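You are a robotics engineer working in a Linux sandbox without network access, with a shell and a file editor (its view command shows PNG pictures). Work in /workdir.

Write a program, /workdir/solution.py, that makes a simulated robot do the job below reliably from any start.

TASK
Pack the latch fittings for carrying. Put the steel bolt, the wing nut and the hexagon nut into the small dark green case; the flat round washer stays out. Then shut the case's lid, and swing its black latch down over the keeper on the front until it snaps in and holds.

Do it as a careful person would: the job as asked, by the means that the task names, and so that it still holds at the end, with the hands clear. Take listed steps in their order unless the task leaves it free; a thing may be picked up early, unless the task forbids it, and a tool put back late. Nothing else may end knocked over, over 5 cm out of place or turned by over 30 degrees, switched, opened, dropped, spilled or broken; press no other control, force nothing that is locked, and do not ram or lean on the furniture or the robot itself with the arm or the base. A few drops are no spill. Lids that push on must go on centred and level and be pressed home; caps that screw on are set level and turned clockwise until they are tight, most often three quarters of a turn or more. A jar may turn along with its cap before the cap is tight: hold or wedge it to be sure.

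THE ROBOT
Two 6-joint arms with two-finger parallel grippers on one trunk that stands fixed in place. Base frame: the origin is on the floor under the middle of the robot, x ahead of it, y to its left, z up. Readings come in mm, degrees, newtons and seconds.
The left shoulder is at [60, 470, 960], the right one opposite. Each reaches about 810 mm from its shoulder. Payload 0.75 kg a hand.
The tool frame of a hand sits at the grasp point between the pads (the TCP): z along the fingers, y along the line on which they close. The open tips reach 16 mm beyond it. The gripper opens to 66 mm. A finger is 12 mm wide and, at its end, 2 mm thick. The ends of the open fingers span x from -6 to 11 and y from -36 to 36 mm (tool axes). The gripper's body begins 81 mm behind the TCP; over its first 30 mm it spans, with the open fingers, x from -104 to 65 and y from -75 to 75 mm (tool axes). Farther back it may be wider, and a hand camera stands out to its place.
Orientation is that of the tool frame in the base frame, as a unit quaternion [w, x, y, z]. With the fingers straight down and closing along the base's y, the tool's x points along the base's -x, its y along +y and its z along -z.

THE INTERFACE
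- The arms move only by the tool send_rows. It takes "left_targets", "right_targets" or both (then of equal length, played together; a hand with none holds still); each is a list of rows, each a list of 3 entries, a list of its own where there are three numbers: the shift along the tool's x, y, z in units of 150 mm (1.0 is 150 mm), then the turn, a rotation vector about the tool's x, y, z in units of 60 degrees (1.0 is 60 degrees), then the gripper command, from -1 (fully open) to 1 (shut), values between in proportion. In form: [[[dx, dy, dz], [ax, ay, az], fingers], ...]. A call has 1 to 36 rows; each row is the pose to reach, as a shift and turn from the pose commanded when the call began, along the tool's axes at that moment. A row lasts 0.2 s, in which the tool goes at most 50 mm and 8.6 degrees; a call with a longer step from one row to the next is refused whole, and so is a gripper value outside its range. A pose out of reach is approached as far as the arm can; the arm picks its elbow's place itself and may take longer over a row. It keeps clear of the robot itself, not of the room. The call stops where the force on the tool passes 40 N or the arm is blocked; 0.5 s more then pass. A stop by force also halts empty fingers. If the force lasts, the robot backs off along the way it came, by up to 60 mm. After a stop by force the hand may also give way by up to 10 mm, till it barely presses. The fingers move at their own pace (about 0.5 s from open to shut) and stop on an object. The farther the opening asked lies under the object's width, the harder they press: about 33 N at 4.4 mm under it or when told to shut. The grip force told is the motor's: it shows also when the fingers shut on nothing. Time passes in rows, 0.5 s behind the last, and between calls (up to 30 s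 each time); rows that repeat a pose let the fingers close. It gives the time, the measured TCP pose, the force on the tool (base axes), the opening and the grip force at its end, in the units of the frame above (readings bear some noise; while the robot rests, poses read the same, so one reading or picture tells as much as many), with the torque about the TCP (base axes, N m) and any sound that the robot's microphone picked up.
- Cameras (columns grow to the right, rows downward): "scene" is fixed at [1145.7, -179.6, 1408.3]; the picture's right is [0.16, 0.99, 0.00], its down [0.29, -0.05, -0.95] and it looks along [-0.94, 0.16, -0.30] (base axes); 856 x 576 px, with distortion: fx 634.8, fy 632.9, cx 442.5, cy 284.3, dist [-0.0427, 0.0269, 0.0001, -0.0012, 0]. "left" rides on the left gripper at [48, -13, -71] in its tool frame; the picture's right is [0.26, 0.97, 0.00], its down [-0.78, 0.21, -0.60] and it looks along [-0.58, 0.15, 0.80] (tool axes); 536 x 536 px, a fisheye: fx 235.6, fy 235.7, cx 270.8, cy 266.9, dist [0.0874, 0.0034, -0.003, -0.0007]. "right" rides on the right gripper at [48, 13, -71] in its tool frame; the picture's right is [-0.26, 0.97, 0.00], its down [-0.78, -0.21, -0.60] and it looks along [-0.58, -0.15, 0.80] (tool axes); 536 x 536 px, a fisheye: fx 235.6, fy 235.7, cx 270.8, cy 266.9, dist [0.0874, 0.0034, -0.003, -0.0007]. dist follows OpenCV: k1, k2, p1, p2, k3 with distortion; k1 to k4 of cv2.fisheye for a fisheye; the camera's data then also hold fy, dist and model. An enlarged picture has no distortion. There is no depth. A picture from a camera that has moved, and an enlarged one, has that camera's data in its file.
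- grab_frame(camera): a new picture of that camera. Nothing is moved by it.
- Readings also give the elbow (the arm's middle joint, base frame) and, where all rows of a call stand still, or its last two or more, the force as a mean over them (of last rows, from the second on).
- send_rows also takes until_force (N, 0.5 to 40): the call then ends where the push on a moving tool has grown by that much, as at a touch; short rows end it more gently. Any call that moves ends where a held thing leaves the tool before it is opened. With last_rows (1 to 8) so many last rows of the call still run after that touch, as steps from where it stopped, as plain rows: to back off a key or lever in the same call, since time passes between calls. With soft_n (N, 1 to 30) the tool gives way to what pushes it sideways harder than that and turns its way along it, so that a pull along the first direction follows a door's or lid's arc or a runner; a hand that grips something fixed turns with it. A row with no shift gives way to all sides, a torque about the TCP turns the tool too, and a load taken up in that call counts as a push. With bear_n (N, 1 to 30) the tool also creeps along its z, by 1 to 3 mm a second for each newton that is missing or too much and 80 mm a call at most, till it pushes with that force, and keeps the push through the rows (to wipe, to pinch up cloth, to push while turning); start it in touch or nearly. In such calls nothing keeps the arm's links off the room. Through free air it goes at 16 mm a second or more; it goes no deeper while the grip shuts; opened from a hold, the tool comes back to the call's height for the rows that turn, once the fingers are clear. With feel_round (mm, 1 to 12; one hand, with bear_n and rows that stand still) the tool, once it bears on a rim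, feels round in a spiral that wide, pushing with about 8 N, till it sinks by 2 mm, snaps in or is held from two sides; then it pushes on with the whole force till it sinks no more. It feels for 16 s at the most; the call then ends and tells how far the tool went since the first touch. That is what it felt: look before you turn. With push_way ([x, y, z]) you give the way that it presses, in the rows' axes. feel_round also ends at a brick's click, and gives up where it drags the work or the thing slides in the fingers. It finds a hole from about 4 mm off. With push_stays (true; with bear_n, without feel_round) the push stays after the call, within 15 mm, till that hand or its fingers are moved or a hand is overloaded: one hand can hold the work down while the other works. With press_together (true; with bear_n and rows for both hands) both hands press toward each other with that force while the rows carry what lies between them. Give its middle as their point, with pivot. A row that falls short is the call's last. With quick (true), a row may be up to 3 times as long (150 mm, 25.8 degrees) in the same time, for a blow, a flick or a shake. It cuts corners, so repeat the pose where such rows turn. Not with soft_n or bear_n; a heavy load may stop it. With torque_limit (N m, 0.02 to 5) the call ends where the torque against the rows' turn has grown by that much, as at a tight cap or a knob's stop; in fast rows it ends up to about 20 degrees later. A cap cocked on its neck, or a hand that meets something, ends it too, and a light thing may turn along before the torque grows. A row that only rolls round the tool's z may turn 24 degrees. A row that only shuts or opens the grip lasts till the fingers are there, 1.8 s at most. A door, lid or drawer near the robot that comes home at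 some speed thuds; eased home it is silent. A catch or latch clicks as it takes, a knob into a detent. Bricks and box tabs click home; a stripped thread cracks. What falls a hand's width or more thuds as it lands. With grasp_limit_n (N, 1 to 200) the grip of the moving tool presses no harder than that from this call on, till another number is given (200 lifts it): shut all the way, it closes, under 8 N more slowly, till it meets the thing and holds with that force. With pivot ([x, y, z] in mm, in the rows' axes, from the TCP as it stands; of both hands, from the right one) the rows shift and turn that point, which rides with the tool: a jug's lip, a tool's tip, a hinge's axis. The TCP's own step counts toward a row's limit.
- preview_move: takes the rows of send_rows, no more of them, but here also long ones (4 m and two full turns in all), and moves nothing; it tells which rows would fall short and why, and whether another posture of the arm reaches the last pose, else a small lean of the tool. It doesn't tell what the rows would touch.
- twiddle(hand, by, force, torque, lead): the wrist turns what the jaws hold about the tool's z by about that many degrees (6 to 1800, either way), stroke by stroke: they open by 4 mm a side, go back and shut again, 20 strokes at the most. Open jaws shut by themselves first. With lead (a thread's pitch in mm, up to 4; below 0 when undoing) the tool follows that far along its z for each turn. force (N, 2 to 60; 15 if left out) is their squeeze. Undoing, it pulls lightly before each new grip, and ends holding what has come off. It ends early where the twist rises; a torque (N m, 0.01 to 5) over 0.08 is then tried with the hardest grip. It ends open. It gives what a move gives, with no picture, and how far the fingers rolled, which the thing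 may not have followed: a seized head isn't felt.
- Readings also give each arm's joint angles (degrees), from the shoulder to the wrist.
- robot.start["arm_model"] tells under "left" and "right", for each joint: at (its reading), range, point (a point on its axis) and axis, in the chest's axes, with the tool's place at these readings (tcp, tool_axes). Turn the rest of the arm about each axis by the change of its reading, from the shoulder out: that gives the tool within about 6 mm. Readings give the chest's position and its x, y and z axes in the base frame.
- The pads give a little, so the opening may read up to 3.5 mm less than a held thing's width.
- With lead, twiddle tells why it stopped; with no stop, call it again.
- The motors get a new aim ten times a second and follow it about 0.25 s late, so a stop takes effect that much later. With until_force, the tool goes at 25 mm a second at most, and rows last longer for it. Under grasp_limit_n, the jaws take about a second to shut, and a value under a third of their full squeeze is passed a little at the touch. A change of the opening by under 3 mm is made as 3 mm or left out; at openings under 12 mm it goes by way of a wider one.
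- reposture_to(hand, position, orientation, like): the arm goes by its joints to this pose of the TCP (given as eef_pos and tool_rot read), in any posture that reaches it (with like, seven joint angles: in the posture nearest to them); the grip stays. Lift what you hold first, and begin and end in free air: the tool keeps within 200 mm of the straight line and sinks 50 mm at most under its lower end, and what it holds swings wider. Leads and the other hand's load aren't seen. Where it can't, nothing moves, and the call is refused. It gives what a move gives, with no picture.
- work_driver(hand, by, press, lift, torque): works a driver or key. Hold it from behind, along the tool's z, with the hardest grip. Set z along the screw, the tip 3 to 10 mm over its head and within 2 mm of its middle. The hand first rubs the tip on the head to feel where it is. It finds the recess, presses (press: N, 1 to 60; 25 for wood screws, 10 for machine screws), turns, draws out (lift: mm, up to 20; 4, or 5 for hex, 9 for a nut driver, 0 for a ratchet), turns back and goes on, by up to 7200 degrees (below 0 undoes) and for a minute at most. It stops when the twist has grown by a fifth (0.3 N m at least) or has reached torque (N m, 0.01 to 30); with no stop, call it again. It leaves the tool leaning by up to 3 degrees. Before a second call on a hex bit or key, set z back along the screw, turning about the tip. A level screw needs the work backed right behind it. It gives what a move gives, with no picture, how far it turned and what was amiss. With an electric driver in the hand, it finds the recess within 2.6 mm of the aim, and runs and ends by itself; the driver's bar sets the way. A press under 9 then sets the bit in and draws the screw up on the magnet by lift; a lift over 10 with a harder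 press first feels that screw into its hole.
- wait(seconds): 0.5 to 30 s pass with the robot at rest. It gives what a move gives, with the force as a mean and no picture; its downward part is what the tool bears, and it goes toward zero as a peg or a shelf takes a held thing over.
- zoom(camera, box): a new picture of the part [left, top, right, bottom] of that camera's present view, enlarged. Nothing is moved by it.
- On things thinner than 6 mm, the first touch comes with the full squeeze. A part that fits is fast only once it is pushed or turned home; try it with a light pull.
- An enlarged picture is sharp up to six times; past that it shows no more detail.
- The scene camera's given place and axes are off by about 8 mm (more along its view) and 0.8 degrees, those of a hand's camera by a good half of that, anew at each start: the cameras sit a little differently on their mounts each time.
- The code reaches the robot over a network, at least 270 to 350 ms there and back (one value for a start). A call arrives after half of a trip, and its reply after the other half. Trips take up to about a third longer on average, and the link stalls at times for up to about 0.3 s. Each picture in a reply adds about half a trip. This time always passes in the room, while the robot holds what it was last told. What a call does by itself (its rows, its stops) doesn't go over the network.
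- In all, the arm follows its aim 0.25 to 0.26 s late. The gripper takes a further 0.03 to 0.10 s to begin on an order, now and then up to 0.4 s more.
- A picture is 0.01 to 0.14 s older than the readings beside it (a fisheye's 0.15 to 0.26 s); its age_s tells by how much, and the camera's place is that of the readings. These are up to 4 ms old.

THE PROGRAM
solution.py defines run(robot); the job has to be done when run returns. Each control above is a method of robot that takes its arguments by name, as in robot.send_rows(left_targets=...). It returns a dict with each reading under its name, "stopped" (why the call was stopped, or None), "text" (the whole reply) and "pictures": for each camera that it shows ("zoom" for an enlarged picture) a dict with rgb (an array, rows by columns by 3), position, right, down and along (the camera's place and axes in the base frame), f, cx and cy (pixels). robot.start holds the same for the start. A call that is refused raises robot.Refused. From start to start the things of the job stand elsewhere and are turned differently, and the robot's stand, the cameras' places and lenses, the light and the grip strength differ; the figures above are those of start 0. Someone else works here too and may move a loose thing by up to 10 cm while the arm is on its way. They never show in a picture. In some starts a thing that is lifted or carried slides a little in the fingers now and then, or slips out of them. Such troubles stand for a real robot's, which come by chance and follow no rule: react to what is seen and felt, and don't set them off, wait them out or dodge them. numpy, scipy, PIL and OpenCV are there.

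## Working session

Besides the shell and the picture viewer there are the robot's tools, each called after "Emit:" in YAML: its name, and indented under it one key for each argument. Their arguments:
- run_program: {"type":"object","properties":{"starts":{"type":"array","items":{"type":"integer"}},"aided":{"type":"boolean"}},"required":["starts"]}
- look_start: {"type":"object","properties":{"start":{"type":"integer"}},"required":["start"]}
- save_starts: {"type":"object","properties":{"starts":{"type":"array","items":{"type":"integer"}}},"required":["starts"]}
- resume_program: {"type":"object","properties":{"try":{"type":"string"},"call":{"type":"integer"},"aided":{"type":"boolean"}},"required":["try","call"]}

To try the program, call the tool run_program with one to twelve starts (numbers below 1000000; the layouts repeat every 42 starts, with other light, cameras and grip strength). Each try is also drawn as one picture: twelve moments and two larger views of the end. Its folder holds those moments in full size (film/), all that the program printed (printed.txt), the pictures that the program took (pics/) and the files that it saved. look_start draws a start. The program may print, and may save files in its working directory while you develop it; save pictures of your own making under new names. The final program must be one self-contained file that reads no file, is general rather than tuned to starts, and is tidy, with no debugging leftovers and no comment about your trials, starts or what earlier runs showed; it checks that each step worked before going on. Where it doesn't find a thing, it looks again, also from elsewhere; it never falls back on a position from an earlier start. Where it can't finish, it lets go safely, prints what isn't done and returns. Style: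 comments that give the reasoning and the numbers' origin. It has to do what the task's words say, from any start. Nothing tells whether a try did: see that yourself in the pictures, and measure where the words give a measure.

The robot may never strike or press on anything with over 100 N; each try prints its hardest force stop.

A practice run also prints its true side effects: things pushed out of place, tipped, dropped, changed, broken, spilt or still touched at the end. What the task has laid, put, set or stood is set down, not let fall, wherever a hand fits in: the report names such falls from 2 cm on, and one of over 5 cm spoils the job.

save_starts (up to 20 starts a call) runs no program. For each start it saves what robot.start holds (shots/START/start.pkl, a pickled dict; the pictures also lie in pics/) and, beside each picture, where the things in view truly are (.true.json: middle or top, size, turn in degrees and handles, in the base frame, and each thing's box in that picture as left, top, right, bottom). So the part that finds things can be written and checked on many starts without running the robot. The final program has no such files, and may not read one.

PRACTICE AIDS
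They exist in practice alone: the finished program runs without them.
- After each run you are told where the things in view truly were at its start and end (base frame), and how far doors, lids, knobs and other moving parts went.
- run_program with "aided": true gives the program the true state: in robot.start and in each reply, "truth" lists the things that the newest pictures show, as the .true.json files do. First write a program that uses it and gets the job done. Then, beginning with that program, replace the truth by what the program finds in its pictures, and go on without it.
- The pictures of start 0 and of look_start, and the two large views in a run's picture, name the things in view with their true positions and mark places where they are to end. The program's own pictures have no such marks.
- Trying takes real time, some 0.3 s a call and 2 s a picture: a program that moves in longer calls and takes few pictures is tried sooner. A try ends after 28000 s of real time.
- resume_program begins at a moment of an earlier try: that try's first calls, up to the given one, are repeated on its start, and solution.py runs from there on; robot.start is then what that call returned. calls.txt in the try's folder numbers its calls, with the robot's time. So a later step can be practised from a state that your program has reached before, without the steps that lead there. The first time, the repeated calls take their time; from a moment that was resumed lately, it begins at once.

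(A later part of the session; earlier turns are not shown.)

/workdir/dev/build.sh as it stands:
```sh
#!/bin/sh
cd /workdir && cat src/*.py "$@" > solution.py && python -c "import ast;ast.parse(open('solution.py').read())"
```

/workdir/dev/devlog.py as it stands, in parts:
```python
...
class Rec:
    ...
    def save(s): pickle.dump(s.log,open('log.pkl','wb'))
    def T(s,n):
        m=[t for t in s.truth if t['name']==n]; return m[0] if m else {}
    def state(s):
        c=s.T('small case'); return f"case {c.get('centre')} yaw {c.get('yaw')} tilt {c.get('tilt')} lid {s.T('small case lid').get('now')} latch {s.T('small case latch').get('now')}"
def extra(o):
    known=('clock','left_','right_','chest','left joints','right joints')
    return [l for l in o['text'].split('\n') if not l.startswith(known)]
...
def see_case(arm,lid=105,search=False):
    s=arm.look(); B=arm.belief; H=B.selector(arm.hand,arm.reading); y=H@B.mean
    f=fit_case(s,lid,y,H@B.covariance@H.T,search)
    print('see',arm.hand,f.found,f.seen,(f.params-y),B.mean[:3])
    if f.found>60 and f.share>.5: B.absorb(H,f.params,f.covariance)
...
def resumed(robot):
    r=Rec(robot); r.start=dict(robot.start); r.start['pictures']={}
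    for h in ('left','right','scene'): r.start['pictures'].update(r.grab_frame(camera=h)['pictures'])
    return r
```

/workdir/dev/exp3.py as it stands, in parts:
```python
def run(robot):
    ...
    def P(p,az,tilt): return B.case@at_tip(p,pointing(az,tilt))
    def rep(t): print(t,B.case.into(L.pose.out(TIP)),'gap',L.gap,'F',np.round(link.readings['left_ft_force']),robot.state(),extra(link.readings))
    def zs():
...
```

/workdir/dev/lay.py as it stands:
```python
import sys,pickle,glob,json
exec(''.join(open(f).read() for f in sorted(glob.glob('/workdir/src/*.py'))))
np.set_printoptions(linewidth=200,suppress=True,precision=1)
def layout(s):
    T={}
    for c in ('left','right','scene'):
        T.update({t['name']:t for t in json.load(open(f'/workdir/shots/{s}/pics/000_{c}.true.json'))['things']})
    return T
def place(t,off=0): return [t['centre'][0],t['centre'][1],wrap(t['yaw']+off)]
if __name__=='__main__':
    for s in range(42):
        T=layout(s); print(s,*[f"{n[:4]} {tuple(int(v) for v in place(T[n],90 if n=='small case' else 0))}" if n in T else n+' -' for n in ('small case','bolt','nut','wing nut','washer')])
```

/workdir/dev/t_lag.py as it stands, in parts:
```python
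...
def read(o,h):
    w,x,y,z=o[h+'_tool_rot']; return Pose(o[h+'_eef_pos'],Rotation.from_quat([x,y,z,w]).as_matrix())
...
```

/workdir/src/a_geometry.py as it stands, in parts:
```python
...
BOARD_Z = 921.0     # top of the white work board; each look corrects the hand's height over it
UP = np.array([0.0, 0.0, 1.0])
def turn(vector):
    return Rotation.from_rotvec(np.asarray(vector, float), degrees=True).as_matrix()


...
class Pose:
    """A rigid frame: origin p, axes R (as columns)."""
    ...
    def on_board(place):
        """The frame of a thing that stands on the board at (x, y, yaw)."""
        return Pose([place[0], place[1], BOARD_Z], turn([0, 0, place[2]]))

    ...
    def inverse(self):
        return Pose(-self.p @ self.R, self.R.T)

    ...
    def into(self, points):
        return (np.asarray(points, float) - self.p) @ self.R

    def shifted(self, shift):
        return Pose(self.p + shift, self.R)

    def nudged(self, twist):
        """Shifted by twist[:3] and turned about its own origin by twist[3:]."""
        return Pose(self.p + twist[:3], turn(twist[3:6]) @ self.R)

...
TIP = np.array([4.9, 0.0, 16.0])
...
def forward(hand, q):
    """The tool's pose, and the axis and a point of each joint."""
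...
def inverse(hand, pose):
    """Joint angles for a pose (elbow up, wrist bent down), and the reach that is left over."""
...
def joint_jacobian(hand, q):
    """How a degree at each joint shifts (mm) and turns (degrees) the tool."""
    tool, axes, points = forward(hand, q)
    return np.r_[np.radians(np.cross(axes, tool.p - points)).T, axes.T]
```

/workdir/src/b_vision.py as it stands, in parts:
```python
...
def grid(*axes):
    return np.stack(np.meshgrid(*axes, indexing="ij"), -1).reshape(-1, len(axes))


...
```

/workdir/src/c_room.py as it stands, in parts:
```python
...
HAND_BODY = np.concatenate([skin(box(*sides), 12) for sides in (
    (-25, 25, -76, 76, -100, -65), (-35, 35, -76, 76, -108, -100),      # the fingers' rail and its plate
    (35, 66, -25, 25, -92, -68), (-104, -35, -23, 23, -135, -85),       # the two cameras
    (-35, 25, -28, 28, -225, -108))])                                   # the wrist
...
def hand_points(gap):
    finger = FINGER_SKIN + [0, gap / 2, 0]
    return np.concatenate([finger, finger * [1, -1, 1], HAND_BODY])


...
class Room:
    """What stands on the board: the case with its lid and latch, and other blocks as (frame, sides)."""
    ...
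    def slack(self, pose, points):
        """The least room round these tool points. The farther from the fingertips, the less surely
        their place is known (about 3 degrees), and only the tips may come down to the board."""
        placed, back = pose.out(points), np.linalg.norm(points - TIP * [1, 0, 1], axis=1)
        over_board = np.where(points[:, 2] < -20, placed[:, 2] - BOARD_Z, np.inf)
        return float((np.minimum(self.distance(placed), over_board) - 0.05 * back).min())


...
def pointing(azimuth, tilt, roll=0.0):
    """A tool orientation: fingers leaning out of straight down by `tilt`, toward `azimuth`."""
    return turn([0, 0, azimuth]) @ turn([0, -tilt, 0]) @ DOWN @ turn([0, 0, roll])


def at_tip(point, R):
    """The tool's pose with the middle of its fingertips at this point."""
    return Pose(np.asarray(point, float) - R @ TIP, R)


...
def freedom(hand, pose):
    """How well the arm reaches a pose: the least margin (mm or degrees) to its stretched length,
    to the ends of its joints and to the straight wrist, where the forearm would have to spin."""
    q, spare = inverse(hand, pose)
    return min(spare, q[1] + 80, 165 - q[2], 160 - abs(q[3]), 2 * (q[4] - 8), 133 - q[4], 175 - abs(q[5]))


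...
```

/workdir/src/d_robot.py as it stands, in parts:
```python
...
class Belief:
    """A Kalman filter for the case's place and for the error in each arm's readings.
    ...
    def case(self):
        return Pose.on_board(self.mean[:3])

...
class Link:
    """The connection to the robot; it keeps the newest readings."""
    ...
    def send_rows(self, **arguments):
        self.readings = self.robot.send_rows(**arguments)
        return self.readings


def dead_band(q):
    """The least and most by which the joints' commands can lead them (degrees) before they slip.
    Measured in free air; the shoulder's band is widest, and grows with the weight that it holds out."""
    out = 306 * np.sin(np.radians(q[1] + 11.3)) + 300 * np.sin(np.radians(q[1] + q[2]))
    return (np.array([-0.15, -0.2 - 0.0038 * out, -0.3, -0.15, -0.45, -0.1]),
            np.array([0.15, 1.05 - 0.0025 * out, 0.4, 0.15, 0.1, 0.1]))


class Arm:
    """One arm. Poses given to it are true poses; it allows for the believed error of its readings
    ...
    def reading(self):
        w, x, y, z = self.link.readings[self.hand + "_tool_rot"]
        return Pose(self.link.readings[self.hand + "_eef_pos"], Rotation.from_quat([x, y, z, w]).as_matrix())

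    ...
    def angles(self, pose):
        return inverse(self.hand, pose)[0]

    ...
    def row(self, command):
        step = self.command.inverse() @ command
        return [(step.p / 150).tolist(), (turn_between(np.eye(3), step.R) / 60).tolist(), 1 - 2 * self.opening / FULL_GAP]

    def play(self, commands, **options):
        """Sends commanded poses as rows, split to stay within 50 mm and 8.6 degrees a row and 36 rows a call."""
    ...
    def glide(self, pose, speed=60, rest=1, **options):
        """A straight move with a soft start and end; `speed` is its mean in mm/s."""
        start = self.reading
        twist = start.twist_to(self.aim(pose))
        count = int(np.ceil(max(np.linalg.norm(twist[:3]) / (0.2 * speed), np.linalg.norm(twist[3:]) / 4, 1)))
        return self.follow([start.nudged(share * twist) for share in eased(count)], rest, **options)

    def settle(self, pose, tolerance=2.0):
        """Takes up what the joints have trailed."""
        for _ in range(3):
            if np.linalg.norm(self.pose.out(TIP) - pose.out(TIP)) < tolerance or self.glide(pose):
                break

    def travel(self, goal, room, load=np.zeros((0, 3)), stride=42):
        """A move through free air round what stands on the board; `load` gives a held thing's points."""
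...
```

```bash
cd /workdir && cat > dev/t_hold.py <<'E'
exec(open('/workdir/dev/lay.py').read().split("if __name__")[0])
from scipy.spatial import cKDTree
pts=hand_points(0); body=pts[pts[:,2]<-20]
def options(case,P,Hn):
    sp=1 if P=='left' else -1
    room=Room(case,0,None); ps=[];hs=[]
    for az,t,roll in grid([0,15,30,45,60],[50,60,70,80],[0,90,-90,180]):
        pose=case@at_tip([-73,0,48],pointing(-sp*az,t,roll)); fr=min(freedom(P,pose),freedom(P,pose.shifted([20,0,0]))+10); sl=room.slack(pose,body)
        if fr>25 and sl>8 and (pose.p-200*pose.R[:,2])[2]-BOARD_Z>100: ps.append((fr,sl,(az,t,roll),pose))
    for x,az,t,roll in grid([0,30],[30,45,60,75,90],[20,30,40,45],[0,90,-90]):
        pose=case@at_tip([x,0,103],pointing(sp*az,t,roll)); fr=freedom(Hn,pose); sl=room.slack(pose,body)
        if fr>25 and sl>3: hs.append((fr,sl,(x,az,t,roll),pose))
    out=[]
    for p in ps:
        tree=cKDTree(p[3].out(pts[::3]))
        for h in hs:
            d=tree.query(h[3].out(HAND_BODY[::4]))[0].min()
            out.append((min(p[0],h[0],d+10),round(p[0]),round(h[0]),round(d),round(p[1]),round(h[1]),p[2],h[2]))
    out.sort(key=lambda o:-o[0]); return out
for s in map(int,sys.argv[1:]):
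    c=place(layout(s)['small case'],90); print(s,c)
    for P,Hn in (('left','right'),('right','left')):
        o=options(Pose.on_board(c),P,Hn)
        print('  push',P,o[0][1:] if o else None, 'roll0:',next((x[1:] for x in o if x[6][2]==0 and x[7][3]==0),None))
E
time python dev/t_hold.py 23 21 26 32 13 38 9 22 3
```

```text
23 [410.0, 49.0, -2.0]
  push left (70, 73, 50, 22, 17, (np.int64(0), np.int64(50), np.int64(180)), (np.int64(0), np.int64(75), np.int64(45), np.int64(0))) roll0: (66, 56, 51, 29, 17, (np.int64(0), np.int64(60), np.int64(0)), (np.int64(30), np.int64(75), np.int64(45), np.int64(0)))
  push right (74, 79, 72, 24, 16, (np.int64(15), np.int64(60), np.int64(0)), (np.int64(30), np.int64(75), np.int64(40), np.int64(-90))) roll0: (74, 70, 81, 24, 17, (np.int64(15), np.int64(60), np.int64(0)), (np.int64(30), np.int64(90), np.int64(45), np.int64(0)))
21 [527.0, -88.0, -5.0]
  push left (72, 78, 68, 14, 13, (np.int64(15), np.int64(70), np.int64(0)), (np.int64(0), np.int64(75), np.int64(45), np.int64(90))) roll0: (72, 73, 63, 14, 14, (np.int64(15), np.int64(70), np.int64(0)), (np.int64(30), np.int64(60), np.int64(45), np.int64(0)))
  push right None roll0: None
26 [515.0, 81.0, 4.0]
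  push left None roll0: None
  push right (75, 81, 67, 14, 13, (np.int64(15), np.int64(70), np.int64(0)), (np.int64(0), np.int64(75), np.int64(45), np.int64(-90))) roll0: (75, 73, 63, 14, 14, (np.int64(15), np.int64(70), np.int64(0)), (np.int64(30), np.int64(60), np.int64(45), np.int64(0)))
32 [429.0, 144.0, 0.0]
  push left None roll0: None
  push right (71, 71, 64, 14, 23, (np.int64(30), np.int64(70), np.int64(0)), (np.int64(30), np.int64(30), np.int64(30), np.int64(-90))) roll0: (71, 75, 71, 14, 25, (np.int64(30), np.int64(70), np.int64(0)), (np.int64(30), np.int64(60), np.int64(30), np.int64(0)))
13 [475.0, -212.0, -2.0]
  push left (29, 65, 29, 13, 30, (np.int64(45), np.int64(70), np.int64(0)), (np.int64(0), np.int64(30), np.int64(20), np.int64(0))) roll0: (29, 65, 29, 13, 30, (np.int64(45), np.int64(70), np.int64(0)), (np.int64(0), np.int64(30), np.int64(20), np.int64(0)))
  push right None roll0: None
38 [492.0, 83.0, -9.0]
  push left None roll0: None
  push right (76, 80, 71, 14, 11, (np.int64(30), np.int64(70), np.int64(0)), (np.int64(30), np.int64(45), np.int64(40), np.int64(-90))) roll0: (76, 78, 71, 14, 14, (np.int64(30), np.int64(70), np.int64(0)), (np.int64(30), np.int64(60), np.int64(45), np.int64(0)))
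9 [342.0, 99.0, -4.0]
  push left (54, 59, 55, 24, 17, (np.int64(0), np.int64(50), np.int64(90)), (np.int64(0), np.int64(90), np.int64(45), np.int64(0))) roll0: (50, 59, 50, 29, 17, (np.int64(0), np.int64(60), np.int64(0)), (np.int64(0), np.int64(90), np.int64(45), np.int64(0)))
  push right (75, 73, 72, 15, 23, (np.int64(30), np.int64(50), np.int64(180)), (np.int64(30), np.int64(75), np.int64(30), np.int64(-90))) roll0: (79, 73, 63, 18, 25, (np.int64(30), np.int64(60), np.int64(0)), (np.int64(30), np.int64(75), np.int64(30), np.int64(0)))
22 [456.0, -83.0, -4.0]
  push left (82, 82, 74, 24, 13, (np.int64(15), np.int64(60), np.int64(0)), (np.int64(30), np.int64(75), np.int64(45), np.int64(90))) roll0: (70, 74, 82, 14, 17, (np.int64(15), np.int64(70), np.int64(0)), (np.int64(0), np.int64(90), np.int64(45), np.int64(0)))
  push right (56, 35, 36, 14, 13, (np.int64(0), np.int64(70), np.int64(0)), (np.int64(0), np.int64(45), np.int64(45), np.int64(-90))) roll0: (43, 30, 26, 14, 17, (np.int64(30), np.int64(70), np.int64(0)), (np.int64(0), np.int64(45), np.int64(45), np.int64(0)))
3 [472.0, -43.0, -1.0]
  push left (73, 69, 68, 21, 13, (np.int64(15), np.int64(50), np.int64(180)), (np.int64(30), np.int64(75), np.int64(45), np.int64(90))) roll0: (83, 68, 59, 24, 17, (np.int64(15), np.int64(60), np.int64(0)), (np.int64(30), np.int64(75), np.int64(45), np.int64(0)))
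  push right (55, 53, 52, 14, 13, (np.int64(15), np.int64(70), np.int64(0)), (np.int64(0), np.int64(60), np.int64(45), np.int64(-90))) roll0: (55, 49, 38, 14, 17, (np.int64(15), np.int64(70), np.int64(0)), (np.int64(0), np.int64(60), np.int64(45), np.int64(0)))
real	0m6.045s
user	0m6.195s
sys	0m0.040s
```

```bash
cd /workdir && cat > dev/exp9.py <<'E'
def run(robot):
    robot=resumed(robot); link=Link(robot); B=Belief(); O=Arm(link,B,'right'); L=Arm(link,B,'left')
    for A in (O,L): A.opening=0; A.command_known=False
    O.mount=O.mount.nudged(np.array([-3.3,-5.2,-3.1,-0.1,-0.4,0.1])); L.mount=L.mount.nudged(np.array([3.7,-0.9,-2.6,0,-0.2,0.1]))
    B.mean[:3]=[420,45,-3]; B.covariance[:3,:3]=np.diag([100,100,9.])
    room=lambda: Room(B.case,0,6)
    def rep(t): print(t,'P',B.case.into(O.pose.out(TIP)).round(),np.round(link.readings['right_ft_force']),'H',B.case.into(L.pose.out(TIP)).round(),np.round(link.readings['left_ft_force']),robot.state(),extra(link.readings),link.readings['stopped'] or '')
    O.glide(O.pose.shifted([-60,0,30])); L.glide(L.pose.shifted([15,0,70]))
    G=lambda p,az,t: B.case@at_tip(p,pointing(az,t))
    O.travel(G([-160,-40,90],15,55),room()); see_case(O,0)
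    L.travel(G([0,110,170],-80,42),room()); see_case(L,0)
    L.travel(G([15,0,120],-80,42),room()); L.settle(G([15,0,108],-80,42)); rep('over')
    O.travel(G([-100,0,50],15,60),room());see_case(O,0); O.settle(G([-80,0,48],15,60)); rep('before')
    L.play([L.command]*12,bear_n=25,push_way=(L.command.R.T@-UP).tolist(),push_stays=True); rep('held')
    for F in (10,15,20,25,30):
        o=link.send_rows(right_targets=[O.row(O.command)]*12,bear_n=F,push_way=(O.pose.R.T@B.case.R[:,0]).tolist(),push_stays=True); rep(f'push {F}')
        if o.get('heard') or o['stopped']: break
    robot.grab_frame(camera='right'); robot.grab_frame(camera='scene')
    robot.save()
E
dev/build.sh dev/devlog.py dev/exp9.py
```

```text
(no output)
```

Emit:
resume_program:
  try: "runs/015_start23"
  call: 32
  aided: true

```text
start 23: the program ran to its end; ended at 125 s after 24 calls; force stops 1, the hardest at 40 N; side effects: bit case tipped; bit case was pushed out of place; bit case lid is still touched; bit case latch1 is still touched; picture: runs/017_start23/film.png
truly, at the start (base frame, mm): bolt middle [306.0, 244.0, 930.0], turned 66.0 degrees; small case middle [410.0, 49.0, 958.0], turned -92.0 degrees; wing nut middle [501.0, -112.0, 931.0], turned -122.0 degrees; nut middle [501.0, 167.0, 925.0], turned 30.0 degrees; small case lid middle [513.0, 46.0, 1054.0], turned to 105.0 degrees (shut 0.0, open 105.0); small case latch middle [531.0, 45.0, 1139.0], turned to 80.0 degrees (shut 0.0, open 80.0); glue spreader middle [575.0, 605.0, 1021.0], turned -65.0 degrees; used sanding disc middle [535.0, 455.0, 851.0], turned -90.0 degrees; grinder pad middle [535.0, 455.0, 844.0], turned to 0.0 degrees (shut 0.0, open 360.0); cut-off glue bottle middle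 [575.0, 605.0, 885.0], turned -90.0 degrees; washer middle [500.0, -160.0, 922.0], turned -90.0 degrees; laminate chip middle [390.0, -315.0, 751.0], turned -30.0 degrees; laminate chip middle [475.0, 535.0, 751.0], turned -65.0 degrees
truly, at the end (base frame, mm): bolt middle [306.0, 244.0, 930.0], turned 66.0 degrees; small case middle [533.0, 54.0, 980.0], turned -97.0 degrees; wing nut middle [501.0, -112.0, 931.0], turned -122.0 degrees; nut middle [501.0, 167.0, 925.0], turned 30.0 degrees; small case lid middle [503.0, 57.0, 1028.0], turned to -0.0 degrees (shut 0.0, open 105.0); small case latch middle [460.0, 62.0, 961.0], turned to 5.6 degrees (shut 0.0, open 80.0); laminated sleeve middle [483.0, 27.0, 835.0], turned -86.0 degrees; washer middle [500.0, -160.0, 922.0], turned -90.0 degrees; used sanding disc middle [535.0, 455.0, 851.0], turned -90.0 degrees; flat file middle [605.0, 375.0, 752.0], turned 3.0 degrees
truly, parts that move: small case lid turns from 0 (shut) to 105 (open) degrees: 105 at the start, -0 to 105 on the way, -0 at the end; small case latch turns from 0 (shut) to 80 (open) degrees: 80 at the start, 4.7 to 80 on the way, 5.6 at the end; grinder pad turns from 0 (shut) to 360 (open) degrees: 0 at the start, 0 to 0 on the way, 0 at the end
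see right 105 112 [ 0.8 -2.2  4.  -2.4  0.5  1.  -4.2 -1.8 -0.1] [420.  45.  -3.]
see left 183 238 [ 6.4 -5.2  8.4 -2.6 -3.1  0.3  0.1  0.2 -0.1] [415.8  43.2  -3.1]
over P [-156.  -43.   93.] [ 2. 14. -1.] H [ 15.   0. 106.] [-8.  7. -2.] case [412.0, 49.0, 958.0] yaw -92.0 tilt 0 lid -0.0 latch 5.7 [] 
see right 85 90 [ 1.9  0.4 -2.5 -0.1 -0.   0.4  0.9  1.6  0.2] [416.   43.4  -3.2]
before P [-80.   0.  49.] [3. 9. 1.] H [ 14.  -0. 106.] [-9.  6. -2.] case [414.0, 49.0, 958.0] yaw -92.0 tilt 0 lid -0.0 latch 5.7 [] 
held P [-80.   0.  48.] [3. 9. 2.] H [ 22.  -6. 104.] [12. -9. 31.] case [416.0, 45.0, 958.0] yaw -92.0 tilt 0 lid -0.0 latch 5.8 [] 
push 10 P [-73.   5.  49.] [-14. -17.  -0.] H [ 22.  -7. 104.] [ 15. -12.  33.] case [417.0, 45.0, 958.0] yaw -92.0 tilt 0 lid -0.0 latch 4.7 [] 
push 15 P [-45.   3.  51.] [-14. -18.  -0.] H [ 22.  -7. 104.] [ 14. -10.  33.] case [445.0, 44.0, 958.0] yaw -95.0 tilt 0 lid -0.0 latch 4.9 [] 
push 20 P [16. -1. 44.] [-15. -21.  -3.] H [24.  0. 64.] [ 8. -3. 15.] case [512.0, 37.0, 979.0] yaw -99.0 tilt 34 lid -0.0 latch 5.4 [] 
push 25 P [36. 16. 38.] [ 0. -1. -0.] H [43. 15. 61.] [ 3. -2.  1.] case [533.0, 54.0, 980.0] yaw -97.0 tilt 37 lid -0.0 latch 5.6 ['stops so far: 1, the hardest at 40 N', 'stopped in row 12 (right hand): the force on the tool passed its limit at 40 N (the readings are from after the stop); the commanded pose is now the measured one'] stopped in row 12 (right hand): the force on the tool passed its limit at 40 N (the readings are from after the stop); the commanded pose is now the measured one
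```

```bash
cd /workdir && cat > dev/t_stop.py <<'E'
exec(open('/workdir/dev/lay.py').read().split("if __name__")[0])
def back_profile(z):
    # x of the case's back at height z
    zs=np.array([0,75,89,92,95,97.5,99.4,101,101.01]); xs=np.array([59.7,65,61.5,60,57.5,54.5,50,46,-999])
    return np.interp(z,zs,xs)
def stop_for(R,gap,ztip):
    pts=hand_points(gap); f=pts[:-len(HAND_BODY)]
    def off(z):
        p=at_tip([0,0,z],R).out(f); need=back_profile(p[:,2])-p[:,0]; i=need.argmax(); return need[i],p[i]
    x,p=off(ztip); x2,_=off(ztip+12)
    return at_tip([x,-p[1],ztip],R),np.degrees(np.arctan2(x-x2,12)),p[2]
for s in map(int,sys.argv[1:]):
    c=place(layout(s)['small case'],90); case=Pose.on_board(c); H='left' if c[1]>-10 else 'right'; sg=1 if H=='left' else -1
    room=Room(case,0,None); out=[]
    for az,t,roll in grid([30,45,60,75,90,105,120],[0,10,20,30,35,40,45,50,55,60],np.arange(-180,180,30)):
        R=pointing(-sg*az,t,sg*roll); pose,lean,zc=stop_for(R,0,70); pose=case@pose
        fr=min(freedom(H,pose),freedom(H,pose.shifted([10,0,0])))
        if fr<30: continue
        sl=room.slack(pose,HAND_BODY)
        if sl>5: out.append((round(lean),round(fr),round(sl),int(az),int(t),int(roll),round(zc),case.into(pose.out(TIP)).round()))
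    out.sort(key=lambda o:o[0]); print(s,c)
    for o in out[:5]: print('   ',o)
E
time python dev/t_stop.py 23 21 26 32 13 38 9 33
```

```text
23 [410.0, 49.0, -2.0]
    (10, 34, 6, 105, 55, -90, 75, array([70., -2., 70.]))
    (25, 36, 11, 75, 30, -60, 90, array([76., -2., 70.]))
    (37, 42, 6, 60, 30, -30, 92, array([83., -5., 70.]))
    (43, 32, 6, 60, 30, 0, 95, array([ 87., -17.,  70.]))
    (45, 34, 5, 75, 35, -180, 92, array([ 89., -32.,  70.]))
21 [527.0, -88.0, -5.0]
26 [515.0, 81.0, 4.0]
32 [429.0, 144.0, 0.0]
    (10, 50, 6, 105, 55, -90, 75, array([70., -2., 70.]))
    (11, 49, 10, 105, 45, -90, 75, array([70., -1., 70.]))
    (11, 50, 8, 105, 50, -90, 75, array([70., -2., 70.]))
    (12, 31, 19, 105, 30, -90, 75, array([71., -0., 70.]))
    (12, 37, 16, 105, 35, -90, 75, array([71., -1., 70.]))
13 [475.0, -212.0, -2.0]
    (10, 38, 6, 105, 55, -90, 75, array([70.,  2., 70.]))
    (11, 30, 10, 105, 45, -90, 75, array([70.,  1., 70.]))
    (11, 34, 8, 105, 50, -90, 75, array([70.,  2., 70.]))
    (22, 39, 24, 75, 20, -60, 90, array([74., -1., 70.]))
    (22, 38, 14, 90, 30, -60, 90, array([75.,  6., 70.]))
38 [492.0, 83.0, -9.0]
9 [342.0, 99.0, -4.0]
    (4, 43, 6, 120, 60, -30, 74, array([ 68., -17.,  70.]))
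    (6, 44, 5, 120, 55, -30, 75, array([ 68., -16.,  70.]))
    (7, 44, 16, 120, 35, -120, 75, array([70., -8., 70.]))
    (7, 44, 17, 120, 40, -120, 71, array([69., -2., 70.]))
    (7, 44, 15, 120, 45, -120, 71, array([69., -2., 70.]))
33 [486.0, 29.0, 2.0]
real	0m2.628s
user	0m2.611s
sys	0m0.076s
```

```bash
cd /workdir && python - <<'E'
s=open('dev/t_stop.py').read()
s=s.replace("grid([30,45,60,75,90,105,120],[0,10,20,30,35,40,45,50,55,60],np.arange(-180,180,30))","grid(np.arange(40,111,5),np.arange(20,71,5),np.arange(-120,61,15))").replace("stop_for(R,0,70)","stop_for(R,0,ZT)").replace("for s in map(int,sys.argv[1:]):","for s,ZT in grid([int(a) for a in sys.argv[1:]],[72,82]):").replace("if sl>5","if sl>0").replace("print(s,c)","print(s,ZT,c)").replace("out[:5]","out[:4]").replace("pose.shifted([10,0,0])","pose.shifted([5,0,0])").replace("fr<30","fr<25")
open('dev/t_stop.py','w').write(s)
E
time python dev/t_stop.py 21 26 38 33 23
```

```text
21 72 [527.0, -88.0, -5.0]
21 82 [527.0, -88.0, -5.0]
    (44, 28, 1, 55, 40, -30, 96, array([77.,  4., 82.]))
    (50, 27, 0, 50, 40, -15, 96, array([80.,  6., 82.]))
    (55, 26, 1, 40, 40, 0, 98, array([85.,  7., 82.]))
26 72 [515.0, 81.0, 4.0]
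26 82 [515.0, 81.0, 4.0]
    (37, 26, 4, 65, 40, -45, 92, array([73., -3., 82.]))
    (43, 27, 2, 60, 40, -30, 96, array([76., -6., 82.]))
    (44, 32, 1, 55, 40, -30, 96, array([77., -4., 82.]))
    (49, 28, 1, 55, 40, -15, 96, array([80., -8., 82.]))
38 72 [492.0, 83.0, -9.0]
38 82 [492.0, 83.0, -9.0]
    (41, 27, 7, 45, 35, -30, 94, array([75.,  0., 82.]))
    (44, 31, 1, 55, 40, -30, 96, array([77., -4., 82.]))
    (47, 27, 7, 40, 35, -15, 95, array([78., -1., 82.]))
    (49, 28, 1, 55, 40, -15, 96, array([80., -8., 82.]))
33 72 [486.0, 29.0, 2.0]
33 82 [486.0, 29.0, 2.0]
23 72 [410.0, 49.0, -2.0]
    (9, 29, 8, 110, 60, -105, 72, array([70., -2., 72.]))
    (9, 34, 7, 110, 65, -105, 71, array([70., -2., 72.]))
    (9, 37, 8, 110, 70, -105, 71, array([70., -2., 72.]))
    (10, 50, 6, 105, 65, -90, 74, array([70., -0., 72.]))
23 82 [410.0, 49.0, -2.0]
    (15, 27, 11, 110, 55, 0, 78, array([65., -3., 82.]))
    (15, 33, 8, 110, 60, 0, 78, array([65., -3., 82.]))
    (18, 51, 8, 100, 55, -90, 80, array([68., -2., 82.]))
    (18, 61, 7, 100, 65, -75, 83, array([68., -1., 82.]))
real	0m6.610s
user	0m6.752s
sys	0m0.048s
```

```bash
cd /workdir && cat > dev/exp10.py <<'E'
def run(robot):
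    robot=resumed(robot); link=Link(robot); B=Belief(); O=Arm(link,B,'right'); L=Arm(link,B,'left')
    for A in (O,L): A.opening=0; A.command_known=False
    O.mount=O.mount.nudged(np.array([-3.3,-5.2,-3.1,-0.1,-0.4,0.1])); L.mount=L.mount.nudged(np.array([3.7,-0.9,-2.6,0,-0.2,0.1]))
    B.mean[:3]=[420,45,-3]; B.covariance[:3,:3]=np.diag([100,100,9.])
    room=lambda: Room(B.case,0,6)
    def rep(t): print(t,'P',B.case.into(O.pose.out(TIP)).round(),np.round(link.readings['right_ft_force']),'H',B.case.into(L.pose.out(TIP)).round(),np.round(link.readings['left_ft_force']),robot.state()[5:],extra(link.readings))
    O.glide(O.pose.shifted([-60,0,30])); L.glide(L.pose.shifted([15,0,70]))
    G=lambda p,az,t,roll=0: B.case@at_tip(p,pointing(az,t,roll))
    O.travel(G([-160,-40,90],15,55),room()); see_case(O,0)
    L.travel(G([0,110,170],-80,42),room()); see_case(L,0)
    L.travel(G([85,0,120],-105,50,-90),room()); see_case(L,0); L.glide(G([80,0,62],-105,50,-90)); L.settle(G([72,0,62],-105,50,-90)); rep('over')
    O.travel(G([-100,0,50],15,60),room());see_case(O,0); O.settle(G([-80,0,48],15,60)); rep('before')
    robot.grab_frame(camera='left')
    x=B.case.R[:,0]; h0=L.reading.p; p0=O.reading.p; cH=L.command; cP=O.command
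    for k in range(1,22):
        dP=O.reading.p-p0; dP-=x*(dP@x)
        tP=cP.shifted(x*3.5*k-1.5*dP); tH=cH.shifted(-1.5*(L.reading.p-h0))
        o=link.send_rows(right_targets=[O.row(tP)]*2,left_targets=[L.row(tH)]*2); O.command=tP; L.command=tH; rep(f'{k} lead {(tP.p-O.reading.p)@x:.0f} {(tH.p-L.reading.p)@x:.0f}')
        if o.get('heard') or o['stopped']: break
    robot.grab_frame(camera='right'); robot.grab_frame(camera='scene')
    robot.save()
E
dev/build.sh dev/devlog.py dev/exp10.py
```

```text
(no output)
```

Emit:
resume_program:
  try: "runs/015_start23"
  call: 32
  aided: true

```text
start 23: the program ran to its end; ended at 127 s after 32 calls; force stops 1, the hardest at 40 N; side effects: bit case lid is still touched; bit case latch1 is still touched; picture: runs/018_start23/film.png
truly, at the start (base frame, mm): bolt middle [306.0, 244.0, 930.0], turned 66.0 degrees; small case middle [410.0, 49.0, 958.0], turned -92.0 degrees; wing nut middle [501.0, -112.0, 931.0], turned -122.0 degrees; nut middle [501.0, 167.0, 925.0], turned 30.0 degrees; small case lid middle [513.0, 46.0, 1054.0], turned to 105.0 degrees (shut 0.0, open 105.0); small case latch middle [531.0, 45.0, 1139.0], turned to 80.0 degrees (shut 0.0, open 80.0); glue spreader middle [575.0, 605.0, 1021.0], turned -65.0 degrees; used sanding disc middle [535.0, 455.0, 851.0], turned -90.0 degrees; grinder pad middle [535.0, 455.0, 844.0], turned to 0.0 degrees (shut 0.0, open 360.0); cut-off glue bottle middle [575.0, 605.0, 885.0], turned -90.0 degrees; washer middle [500.0, -160.0, 922.0], turned -90.0 degrees; laminate chip middle [390.0, -315.0, 751.0], turned -30.0 degrees; laminate chip middle [475.0, 535.0, 751.0], turned -65.0 degrees
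truly, at the end (base frame, mm): bolt middle [306.0, 244.0, 930.0], turned 66.0 degrees; small case middle [420.0, 51.0, 959.0], turned -90.0 degrees; wing nut middle [501.0, -112.0, 931.0], turned -122.0 degrees; nut middle [501.0, 167.0, 925.0], turned 30.0 degrees; small case lid middle [424.0, 51.0, 1016.0], turned to -0.0 degrees (shut 0.0, open 105.0); small case latch middle [349.0, 51.0, 987.0], turned to 5.6 degrees (shut 0.0, open 80.0); laminated sleeve middle [483.0, 27.0, 835.0], turned -86.0 degrees; washer middle [500.0, -160.0, 922.0], turned -90.0 degrees; flat file middle [605.0, 375.0, 752.0], turned 3.0 degrees; used sanding disc middle [535.0, 455.0, 851.0], turned -90.0 degrees
truly, parts that move: small case lid turns from 0 (shut) to 105 (open) degrees: 105 at the start, -0 to 105 on the way, -0 at the end; small case latch turns from 0 (shut) to 80 (open) degrees: 80 at the start, 4 to 80 on the way, 5.6 at the end; grinder pad turns from 0 (shut) to 360 (open) degrees: 0 at the start, 0 to 0 on the way, 0 at the end
see right 103 113 [ 1.1 -2.   3.3 -2.4  0.1  1.1 -3.6 -1.5 -0.2] [420.  45.  -3.]
see left 186 238 [ 6.6 -4.8  8.5 -2.5 -3.2  0.3 -0.2  0.5 -0. ] [416.4  43.5  -3.2]
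see left 19 142 [ 5.2  2.5 -0.7 -0.8  0.3 -0.7 -1.5 -0.4 -0.8] [416.2  43.9  -3.2]
over P [-156.  -44.   93.] [ 1. 16.  0.] H [71. -0. 63.] [-6.  3. -8.] [408.0, 49.0, 958.0] yaw -92.0 tilt 0 lid -0.0 latch 5.8 []
see right 86 90 [ 6.7  0.7 -2.  -0.1  0.3  0.4  1.2  2.3  0.5] [416.2  43.9  -3.2]
before P [-80.   2.  49.] [-3. -6.  2.] H [70. -1. 63.] [-6.  2. -7.] [408.0, 49.0, 958.0] yaw -92.0 tilt 0 lid -0.0 latch 5.7 []
1 lead 2 1 P [-77.   1.  49.] [ -5. -14.   2.] H [71. -1. 64.] [-6.  3. -7.] [411.0, 49.0, 958.0] yaw -92.0 tilt 0 lid -0.0 latch 5.6 []
2 lead 4 -1 P [-76.   2.  49.] [ -7. -19.   0.] H [72.  0. 63.] [12. -6. -2.] [412.0, 50.0, 958.0] yaw -91.0 tilt 0 lid -0.0 latch 5.5 []
3 lead 6 -3 P [-74.   2.  49.] [ -8. -16.   0.] H [73.  0. 64.] [14. -5. -3.] [413.0, 49.0, 959.0] yaw -91.0 tilt 0 lid -0.0 latch 5.3 []
4 lead 9 -6 P [-73.   4.  48.] [ -8. -12.   1.] H [74.  0. 64.] [ 32. -16.   3.] [414.0, 49.0, 958.0] yaw -91.0 tilt 0 lid -0.0 latch 5.1 []
5 lead 12 -6 P [-73.   4.  48.] [-8. -2.  2.] H [74.  0. 64.] [ 32. -16.   3.] [414.0, 49.0, 958.0] yaw -91.0 tilt 0 lid -0.0 latch 5.0 []
6 lead 14 -7 P [-71.   5.  48.] [-11.  -4.   2.] H [75.  2. 63.] [ 33. -15.   2.] [415.0, 50.0, 958.0] yaw -91.0 tilt 0 lid -0.0 latch 4.8 []
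7 lead 17 -9 P [-71.   6.  48.] [-10.   8.   4.] H [75.  2. 64.] [ 34. -16.   4.] [416.0, 50.0, 959.0] yaw -90.0 tilt 0 lid -0.0 latch 4.6 []
8 lead 20 -10 P [-70.   6.  46.] [-10.  11.   3.] H [76.  3. 64.] [23. -8. -0.] [416.0, 51.0, 959.0] yaw -90.0 tilt 0 lid -0.0 latch 4.3 []
9 lead 23 -11 P [-70.   6.  45.] [-13.   3.  -0.] H [76.  3. 64.] [ 8.  2. -4.] [417.0, 51.0, 959.0] yaw -90.0 tilt 0 lid -0.0 latch 4.1 []
10 lead 26 -12 P [-69.   6.  46.] [-18. -12.  -2.] H [77.  3. 64.] [17. -4. -2.] [417.0, 51.0, 959.0] yaw -91.0 tilt 0 lid -0.0 latch 4.0 []
11 lead 28 -15 P [-68.   7.  46.] [-1.  2.  0.] H [79.  4. 66.] [-3.  3. -1.] [420.0, 51.0, 959.0] yaw -90.0 tilt 1 lid -0.0 latch 5.6 ['stops so far: 1, the hardest at 40 N', 'stopped in row 2 (left hand): the force on the tool passed its limit at 40 N (the readings are from after the stop); the commanded pose is now the measured one']
```

```bash
cd /workdir && cat > dev/stiff.py <<'E'
import sys,pickle,glob
exec(open('/workdir/src/a_geometry.py').read())
np.set_printoptions(linewidth=200,suppress=True,precision=2)
def rd(o,h):
    w,x,y,z=o[h+'_tool_rot']; return Pose(o[h+'_eef_pos'],Rotation.from_quat([x,y,z,w]).as_matrix())
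D=[]
for f in ['runs/015_start23/log.pkl']+glob.glob('runs/014_*/log.pkl')+glob.glob('runs/01[0-3]_*/log.pkl'):
    L=pickle.load(open(f,'rb')); cmd={h:rd(L[0][2],h) for h in ('left','right')}; ok={h:L[0][2]['clock']==0 for h in cmd}
    for n,kw,o in L[1:]:
        if n!='send_rows': continue
        for h in cmd:
            if h+'_targets' in kw:
                r=kw[h+'_targets'][-1]; cmd[h]=cmd[h]@Pose(np.array(r[0])*150,turn(np.array(r[1])*60))
                if o['stopped'] or 'out of reach' in o['text'] or 'bear_n' in kw: ok[h]=False
                if ok[h]:
                    q,sp=inverse(h,rd(o,h)); lead=inverse(h,cmd[h])[0]-q
                    J=joint_jacobian(h,q); J=np.r_[np.degrees(J[:3])/1000,J[3:]]
                    D.append((J,lead,np.array(o[h+'_ft_force']),np.array(o[h+'_ft_torque']),q,sp))
print(len(D))
for name in ('full','pos','arm3'):
    A=[];b=[]
    for J,lead,F,T,q,sp in D:
        if name=='full': M=np.linalg.inv(J.T)[:3]
        elif name=='pos': M=np.linalg.pinv(J[:3].T)
        else: M=np.c_[np.linalg.inv(J[:3,:3].T),np.zeros((3,3))]
        out=306*np.sin(np.radians(q[1]+11.3))+300*np.sin(np.radians(q[1]+q[2]))
        A.append(-np.c_[M*lead,M[:,1],M[:,1]*out/500,M[:,2],M[:,4]]); b.append(F)
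    A=np.concatenate(A);b=np.concatenate(b);c=np.linalg.lstsq(A,b,rcond=None)[0]; print(name,c,np.std(A@c-b),np.std(b))
E
python dev/stiff.py
```

```text
230
full [ 2.78  2.27  1.15 -0.17 -3.01 -1.11 -4.17  8.09  0.31  0.04] 6.207779813859122 10.226198239560125
pos [ 2.57  3.01  5.74  3.54  3.4   0.   -1.5   2.8   0.9  -1.69] 5.673586849835389 10.226198239560125
arm3 [ 2.12  2.33  1.8   0.    0.    0.   -3.93  6.86 -0.57  0.  ] 6.479063279078143 10.226198239560125
```

```bash
cd /workdir && cat > dev/stiff2.py <<'E'
import sys,pickle,glob
exec(open('/workdir/src/a_geometry.py').read())
np.set_printoptions(linewidth=220,suppress=True,precision=2,formatter={'float':lambda v:'%6.2f'%v})
def rd(o,h):
    w,x,y,z=o[h+'_tool_rot']; return Pose(o[h+'_eef_pos'],Rotation.from_quat([x,y,z,w]).as_matrix())
L=pickle.load(open(sys.argv[1],'rb'))
idx=[i for i,(n,kw,o) in enumerate(L) if n=='send_rows' and 'left_targets' in kw and 'right_targets' in kw]
for h in ('left','right'):
    prev=[o for n,kw,o in L[:idx[0]] if n=='send_rows'][-1]; cmd=rd(prev,h); q0=inverse(h,cmd)[0]; print(h,q0,inverse(h,cmd)[1],prev[h+'_joint angles'])
    J=joint_jacobian(h,q0); J=np.r_[np.degrees(J[:3])/1000,J[3:]]; print('   tau for 10N x',J[0]*10)
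    for i in idx:
        n,kw,o=L[i]; r=kw[h+'_targets'][-1]; cmd=cmd@Pose(np.array(r[0])*150,turn(np.array(r[1])*60)); q=inverse(h,rd(o,h))[0]
        print('dq',q-q0,'lead',inverse(h,cmd)[0]-q,'tau',-J[:3].T@o[h+'_ft_force'],'T',np.array(o[h+'_ft_torque']))
E
python dev/stiff2.py runs/018_start23/log.pkl
```

```text
left [-29.65  46.18  44.44 -47.89  84.18  -9.28] 25.14729474848548 [29.7, 46.4, 0.0, 44.2, 48.0, 84.3, 9.4]
   tau for 10N x [  4.14   0.24  -1.19   0.65  -1.80  -0.00]
dq [  0.06   0.08  -0.17   0.00   0.10  -0.03] lead [ -0.06  -0.08   0.17  -0.00  -0.10   0.03] tau [  1.36  -3.73  -3.11  -0.94  -1.46  -0.00] T [ -0.06  -0.15   0.20]
dq [  0.20   0.05  -0.09  -0.02   0.08  -0.10] lead [ -0.30  -0.18   0.35   0.01  -0.24   0.14] tau [ -2.69  -1.35   1.30  -0.39   2.68   0.00] T [  0.09   0.18  -0.24]
dq [  0.28  -0.08   0.19  -0.15  -0.46  -0.07] lead [ -0.59  -0.17   0.27   0.15   0.09   0.02] tau [ -3.57  -2.12   0.99  -0.76   2.83   0.00] T [  0.09   0.17  -0.23]
dq [  0.28  -0.46   0.91  -0.12  -0.99   0.06] lead [ -0.69  -0.47   0.85   0.07   0.12   0.29] tau [ -6.05   0.87   5.89   0.35   7.14   0.00] T [  0.21   0.13  -0.20]
dq [  0.28  -0.46   0.91  -0.12  -0.99   0.06] lead [ -0.71  -0.42   0.70   0.08   0.17   0.20] tau [ -6.39   0.70   5.78   0.22   7.12   0.00] T [  0.17   0.19  -0.20]
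dq [  0.43  -0.48   0.94  -0.02  -1.17   0.02] lead [ -0.86  -0.39   0.67  -0.01   0.35   0.24] tau [ -7.39   0.33   5.69  -0.08   7.28   0.00] T [  0.06   0.28  -0.24]
dq [  0.47  -1.24   2.30  -0.10  -2.06   0.23] lead [ -1.18  -0.08   0.11   0.05   0.80   0.10] tau [ -7.30   0.99   6.23   0.16   7.53   0.00] T [  0.12   0.25  -0.17]
dq [  0.57  -1.31   2.41  -0.12  -2.11   0.12] lead [ -1.36   0.23  -0.33   0.08   0.85   0.09] tau [ -6.29  -0.72   3.29  -0.60   4.90   0.00] T [ -0.01   0.31  -0.22]
dq [  0.57  -1.12   2.01  -0.09  -1.97  -0.04] lead [ -1.51  -0.01   0.21   0.06   0.54   0.21] tau [ -3.87  -2.70  -0.58  -1.33   1.23   0.00] T [ -0.05   0.31  -0.19]
dq [  0.53  -1.18   2.06   0.02  -2.24  -0.11] lead [ -1.48  -0.23   0.75  -0.09   0.60   0.51] tau [ -5.37  -1.83   1.45  -1.02   3.27   0.00] T [ -0.02   0.27  -0.21]
dq [  0.75  -1.52   2.45   0.01  -2.68  -0.04] lead [ -1.70  -0.22   0.97  -0.11   0.84   0.66] tau [ -0.04  -0.64  -0.96  -0.34  -0.79  -0.00] T [ -0.09   0.11  -0.09]
right [ 79.64  31.68  79.23 -67.87  60.30 101.82] 103.3437042191045 [79.6, 31.8, 0.0, 79.1, -67.7, 60.3, 101.6]
   tau for 10N x [ -5.20   0.04  -0.37  -0.75   0.59   0.00]
dq [ -0.35  -0.00  -0.05   0.11  -0.33  -0.51] lead [ -0.06   0.09  -0.11  -0.14   0.00   0.27] tau [  0.81   1.24  -2.32  -0.74  -2.31   0.00] T [ -0.08   0.01  -0.37]
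dq [ -0.54  -0.01  -0.04   0.03  -0.77  -0.80] lead [ -0.26   0.26  -0.42  -0.04   0.15   0.25] tau [  1.30   0.57  -3.93  -1.32  -3.18   0.00] T [ -0.11  -0.09  -0.33]
dq [ -0.75   0.02  -0.08  -0.03  -1.10  -0.93] lead [ -0.47   0.14  -0.23  -0.08   0.09   0.27] tau [  0.13   0.41  -3.54  -1.31  -2.64   0.00] T [ -0.09  -0.06  -0.30]
dq [ -0.89   0.03  -0.15   0.14  -1.56  -1.19] lead [ -0.75   0.13  -0.15  -0.30   0.19   0.36] tau [ -1.32   0.60  -2.42  -1.05  -1.72   0.00] T [ -0.08  -0.02  -0.30]
dq [ -0.93   0.03  -0.09   0.03  -1.86  -1.09] lead [ -1.15  -0.08   0.07  -0.30   0.09   0.16] tau [ -3.67   1.29   0.14  -0.34   0.08   0.00] T [ -0.10  -0.03  -0.32]
dq [ -1.20   0.08  -0.21   0.10  -2.31  -1.44] lead [ -1.30  -0.25   0.31  -0.44   0.16   0.35] tau [ -4.45   0.96  -0.73  -0.77  -0.23   0.00] T [ -0.08  -0.03  -0.27]
dq [ -1.27   0.06  -0.19   0.11  -2.80  -1.49] lead [ -1.66  -0.32   0.40  -0.51   0.28   0.25] tau [ -7.30   2.39   2.83   0.29   2.00   0.00] T [ -0.12   0.04  -0.29]
dq [ -1.46   0.05   0.16   0.03  -3.38  -1.50] lead [ -1.92  -0.53   0.41  -0.57   0.43   0.22] tau [ -7.89   1.65   3.04   0.28   2.59   0.00] T [ -0.09   0.07  -0.30]
dq [ -1.56   0.04   0.21   0.34  -3.51  -2.50] lead [ -2.21  -0.60  -0.14  -0.59   0.42   0.41] tau [ -7.69  -0.12   0.04  -0.89   1.35   0.00] T [ -0.12  -0.20  -0.22]
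dq [ -1.69   0.01  -0.00   0.69  -3.63  -3.26] lead [ -2.47  -0.41  -0.52  -0.73   0.36   0.55] tau [ -6.15  -1.09  -3.97  -2.26  -1.19   0.00] T [ -0.15  -0.15  -0.20]
dq [ -1.82   0.07  -0.17   0.64  -3.99  -3.21] lead [ -2.75  -0.36  -0.34  -0.80   0.32   0.46] tau [ -0.88   0.07   0.49   0.08   0.45   0.00] T [ -0.08  -0.06  -0.08]
```

```bash
cd /workdir && python - <<'E'
s=open('dev/exp10.py').read()
a=s.index("    x=B.case.R[:,0]"); b=s.index("    robot.grab_frame(camera='right')")
s=s[:a]+'''    x=B.case.R[:,0]; K=np.array([2.8,2.8,4,1.5,2,1.])
    ref={A:A.angles(A.reading) for A in (O,L)}
    def cmd(A,F,g):
        q=A.angles(A.reading); J=joint_jacobian(A.hand,q); tau=np.degrees(J[:3]).T@F/1000
        lo,hi=dead_band(q); return forward(A.hand,ref[A]+(lo+hi)/2+tau/K+g*(ref[A]-q))[0]
    for k in range(1,16):
        F=2.5*k
        tP=cmd(O,x*(F+2),0.5); tH=cmd(L,(-x-0.2*UP)*F*.9,0.5)
        o=link.send_rows(right_targets=[O.row(tP)]*2,left_targets=[L.row(tH)]*2); O.command=tP; L.command=tH; rep(f'{F} lead1 {(O.angles(tP)-O.angles(O.reading))[0]:.1f} {(L.angles(tH)-L.angles(L.reading))[0]:.1f}')
        if o.get('heard') or o['stopped']: break
'''+s[b:]
open('dev/exp11.py','w').write(s)
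E
dev/build.sh dev/devlog.py dev/exp11.py
```

```text
(no output)
```

Emit:
resume_program:
  try: "runs/015_start23"
  call: 32
  aided: true

```text
start 23: the program ran to its end; ended at 122 s after 28 calls; force stops 1, the hardest at 40 N; side effects: bit case lid is still touched; bit case latch1 is still touched; picture: runs/019_start23/film.png
truly, at the start (base frame, mm): bolt middle [306.0, 244.0, 930.0], turned 66.0 degrees; small case middle [410.0, 49.0, 958.0], turned -92.0 degrees; wing nut middle [501.0, -112.0, 931.0], turned -122.0 degrees; nut middle [501.0, 167.0, 925.0], turned 30.0 degrees; small case lid middle [513.0, 46.0, 1054.0], turned to 105.0 degrees (shut 0.0, open 105.0); small case latch middle [531.0, 45.0, 1139.0], turned to 80.0 degrees (shut 0.0, open 80.0); glue spreader middle [575.0, 605.0, 1021.0], turned -65.0 degrees; used sanding disc middle [535.0, 455.0, 851.0], turned -90.0 degrees; grinder pad middle [535.0, 455.0, 844.0], turned to 0.0 degrees (shut 0.0, open 360.0); cut-off glue bottle middle [575.0, 605.0, 885.0], turned -90.0 degrees; washer middle [500.0, -160.0, 922.0], turned -90.0 degrees; laminate chip middle [390.0, -315.0, 751.0], turned -30.0 degrees; laminate chip middle [475.0, 535.0, 751.0], turned -65.0 degrees
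truly, at the end (base frame, mm): bolt middle [306.0, 244.0, 930.0], turned 66.0 degrees; small case middle [412.0, 49.0, 959.0], turned -92.0 degrees; wing nut middle [501.0, -112.0, 931.0], turned -122.0 degrees; nut middle [501.0, 167.0, 925.0], turned 30.0 degrees; small case lid middle [417.0, 48.0, 1015.0], turned to -0.0 degrees (shut 0.0, open 105.0); small case latch middle [342.0, 51.0, 988.0], turned to 5.6 degrees (shut 0.0, open 80.0); laminated sleeve middle [483.0, 27.0, 835.0], turned -86.0 degrees; washer middle [500.0, -160.0, 922.0], turned -90.0 degrees; flat file middle [605.0, 375.0, 752.0], turned 3.0 degrees; used sanding disc middle [535.0, 455.0, 851.0], turned -90.0 degrees
truly, parts that move: small case lid turns from 0 (shut) to 105 (open) degrees: 105 at the start, -0 to 105 on the way, -0 at the end; small case latch turns from 0 (shut) to 80 (open) degrees: 80 at the start, 4.4 to 80 on the way, 5.6 at the end; grinder pad turns from 0 (shut) to 360 (open) degrees: 0 at the start, 0 to 0 on the way, 0 at the end
see right 105 112 [ 0.8 -2.2  4.  -2.4  0.5  1.  -4.2 -1.8 -0.1] [420.  45.  -3.]
see left 185 237 [ 6.2 -5.   8.5 -2.5 -3.1  0.3  0.1  0.3 -0.1] [415.8  43.2  -3.1]
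see left 21 141 [ 4.2 -0.6  4.3 -0.   0.2  0.3 -2.1  1.9  0. ] [416.   43.5  -3.2]
over P [-156.  -43.   93.] [ 1. 14. -1.] H [73. -1. 66.] [ 2. -2.  2.] [407.0, 49.0, 958.0] yaw -92.0 tilt 0 lid -0.0 latch 5.8 []
see right 86 90 [ 7.   1.  -2.6 -0.2  0.1  0.6  1.4  2.8  0.5] [416.   43.5  -3.2]
before P [-79.   0.  48.] [-3. -9. -4.] H [73. -2. 66.] [ 2. -2.  1.] [408.0, 49.0, 958.0] yaw -92.0 tilt 0 lid -0.0 latch 5.7 []
2.5 lead1 -0.4 -0.2 P [-75.  -1.  51.] [ -5. -16.  -3.] H [71. -3. 69.] [-18.  12.  -6.] [412.0, 49.0, 960.0] yaw -92.0 tilt 1 lid -0.0 latch 5.5 []
5.0 lead1 -0.6 -0.4 P [-74.  -1.  52.] [-4. -4.  0.] H [72. -2. 66.] [19. -8.  5.] [413.0, 48.0, 958.0] yaw -92.0 tilt 0 lid -0.0 latch 5.3 []
7.5 lead1 -1.0 -0.8 P [-74.  -1.  51.] [ -8. -10.  -2.] H [72. -2. 66.] [ 3.  3. -2.] [412.0, 49.0, 958.0] yaw -92.0 tilt 0 lid -0.0 latch 5.1 []
10.0 lead1 -1.5 -1.1 P [-74.  -0.  52.] [-8.  6.  3.] H [72. -2. 66.] [15. -3.  1.] [412.0, 49.0, 959.0] yaw -92.0 tilt 0 lid -0.0 latch 4.8 []
12.5 lead1 -2.0 -1.4 P [-74.  -1.  51.] [-10.   0.   0.] H [72. -2. 66.] [ 3.  4. -1.] [412.0, 49.0, 959.0] yaw -92.0 tilt 0 lid -0.0 latch 4.5 []
15.0 lead1 -2.5 -1.8 P [-74.  -1.  51.] [-14.  -1.   1.] H [72. -2. 66.] [ 5.  5. -1.] [412.0, 49.0, 959.0] yaw -92.0 tilt 0 lid -0.0 latch 4.4 []
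17.5 lead1 -3.0 -2.1 P [-75.  -0.  52.] [-1.  2.  0.] H [72. -2. 66.] [ 7. -5.  1.] [412.0, 49.0, 959.0] yaw -92.0 tilt 0 lid -0.0 latch 5.6 ['stops so far: 1, the hardest at 40 N', 'stopped in row 2 (left hand): the force on the tool passed its limit at 40 N (the readings are from after the stop); the commanded pose is now the measured one']
```

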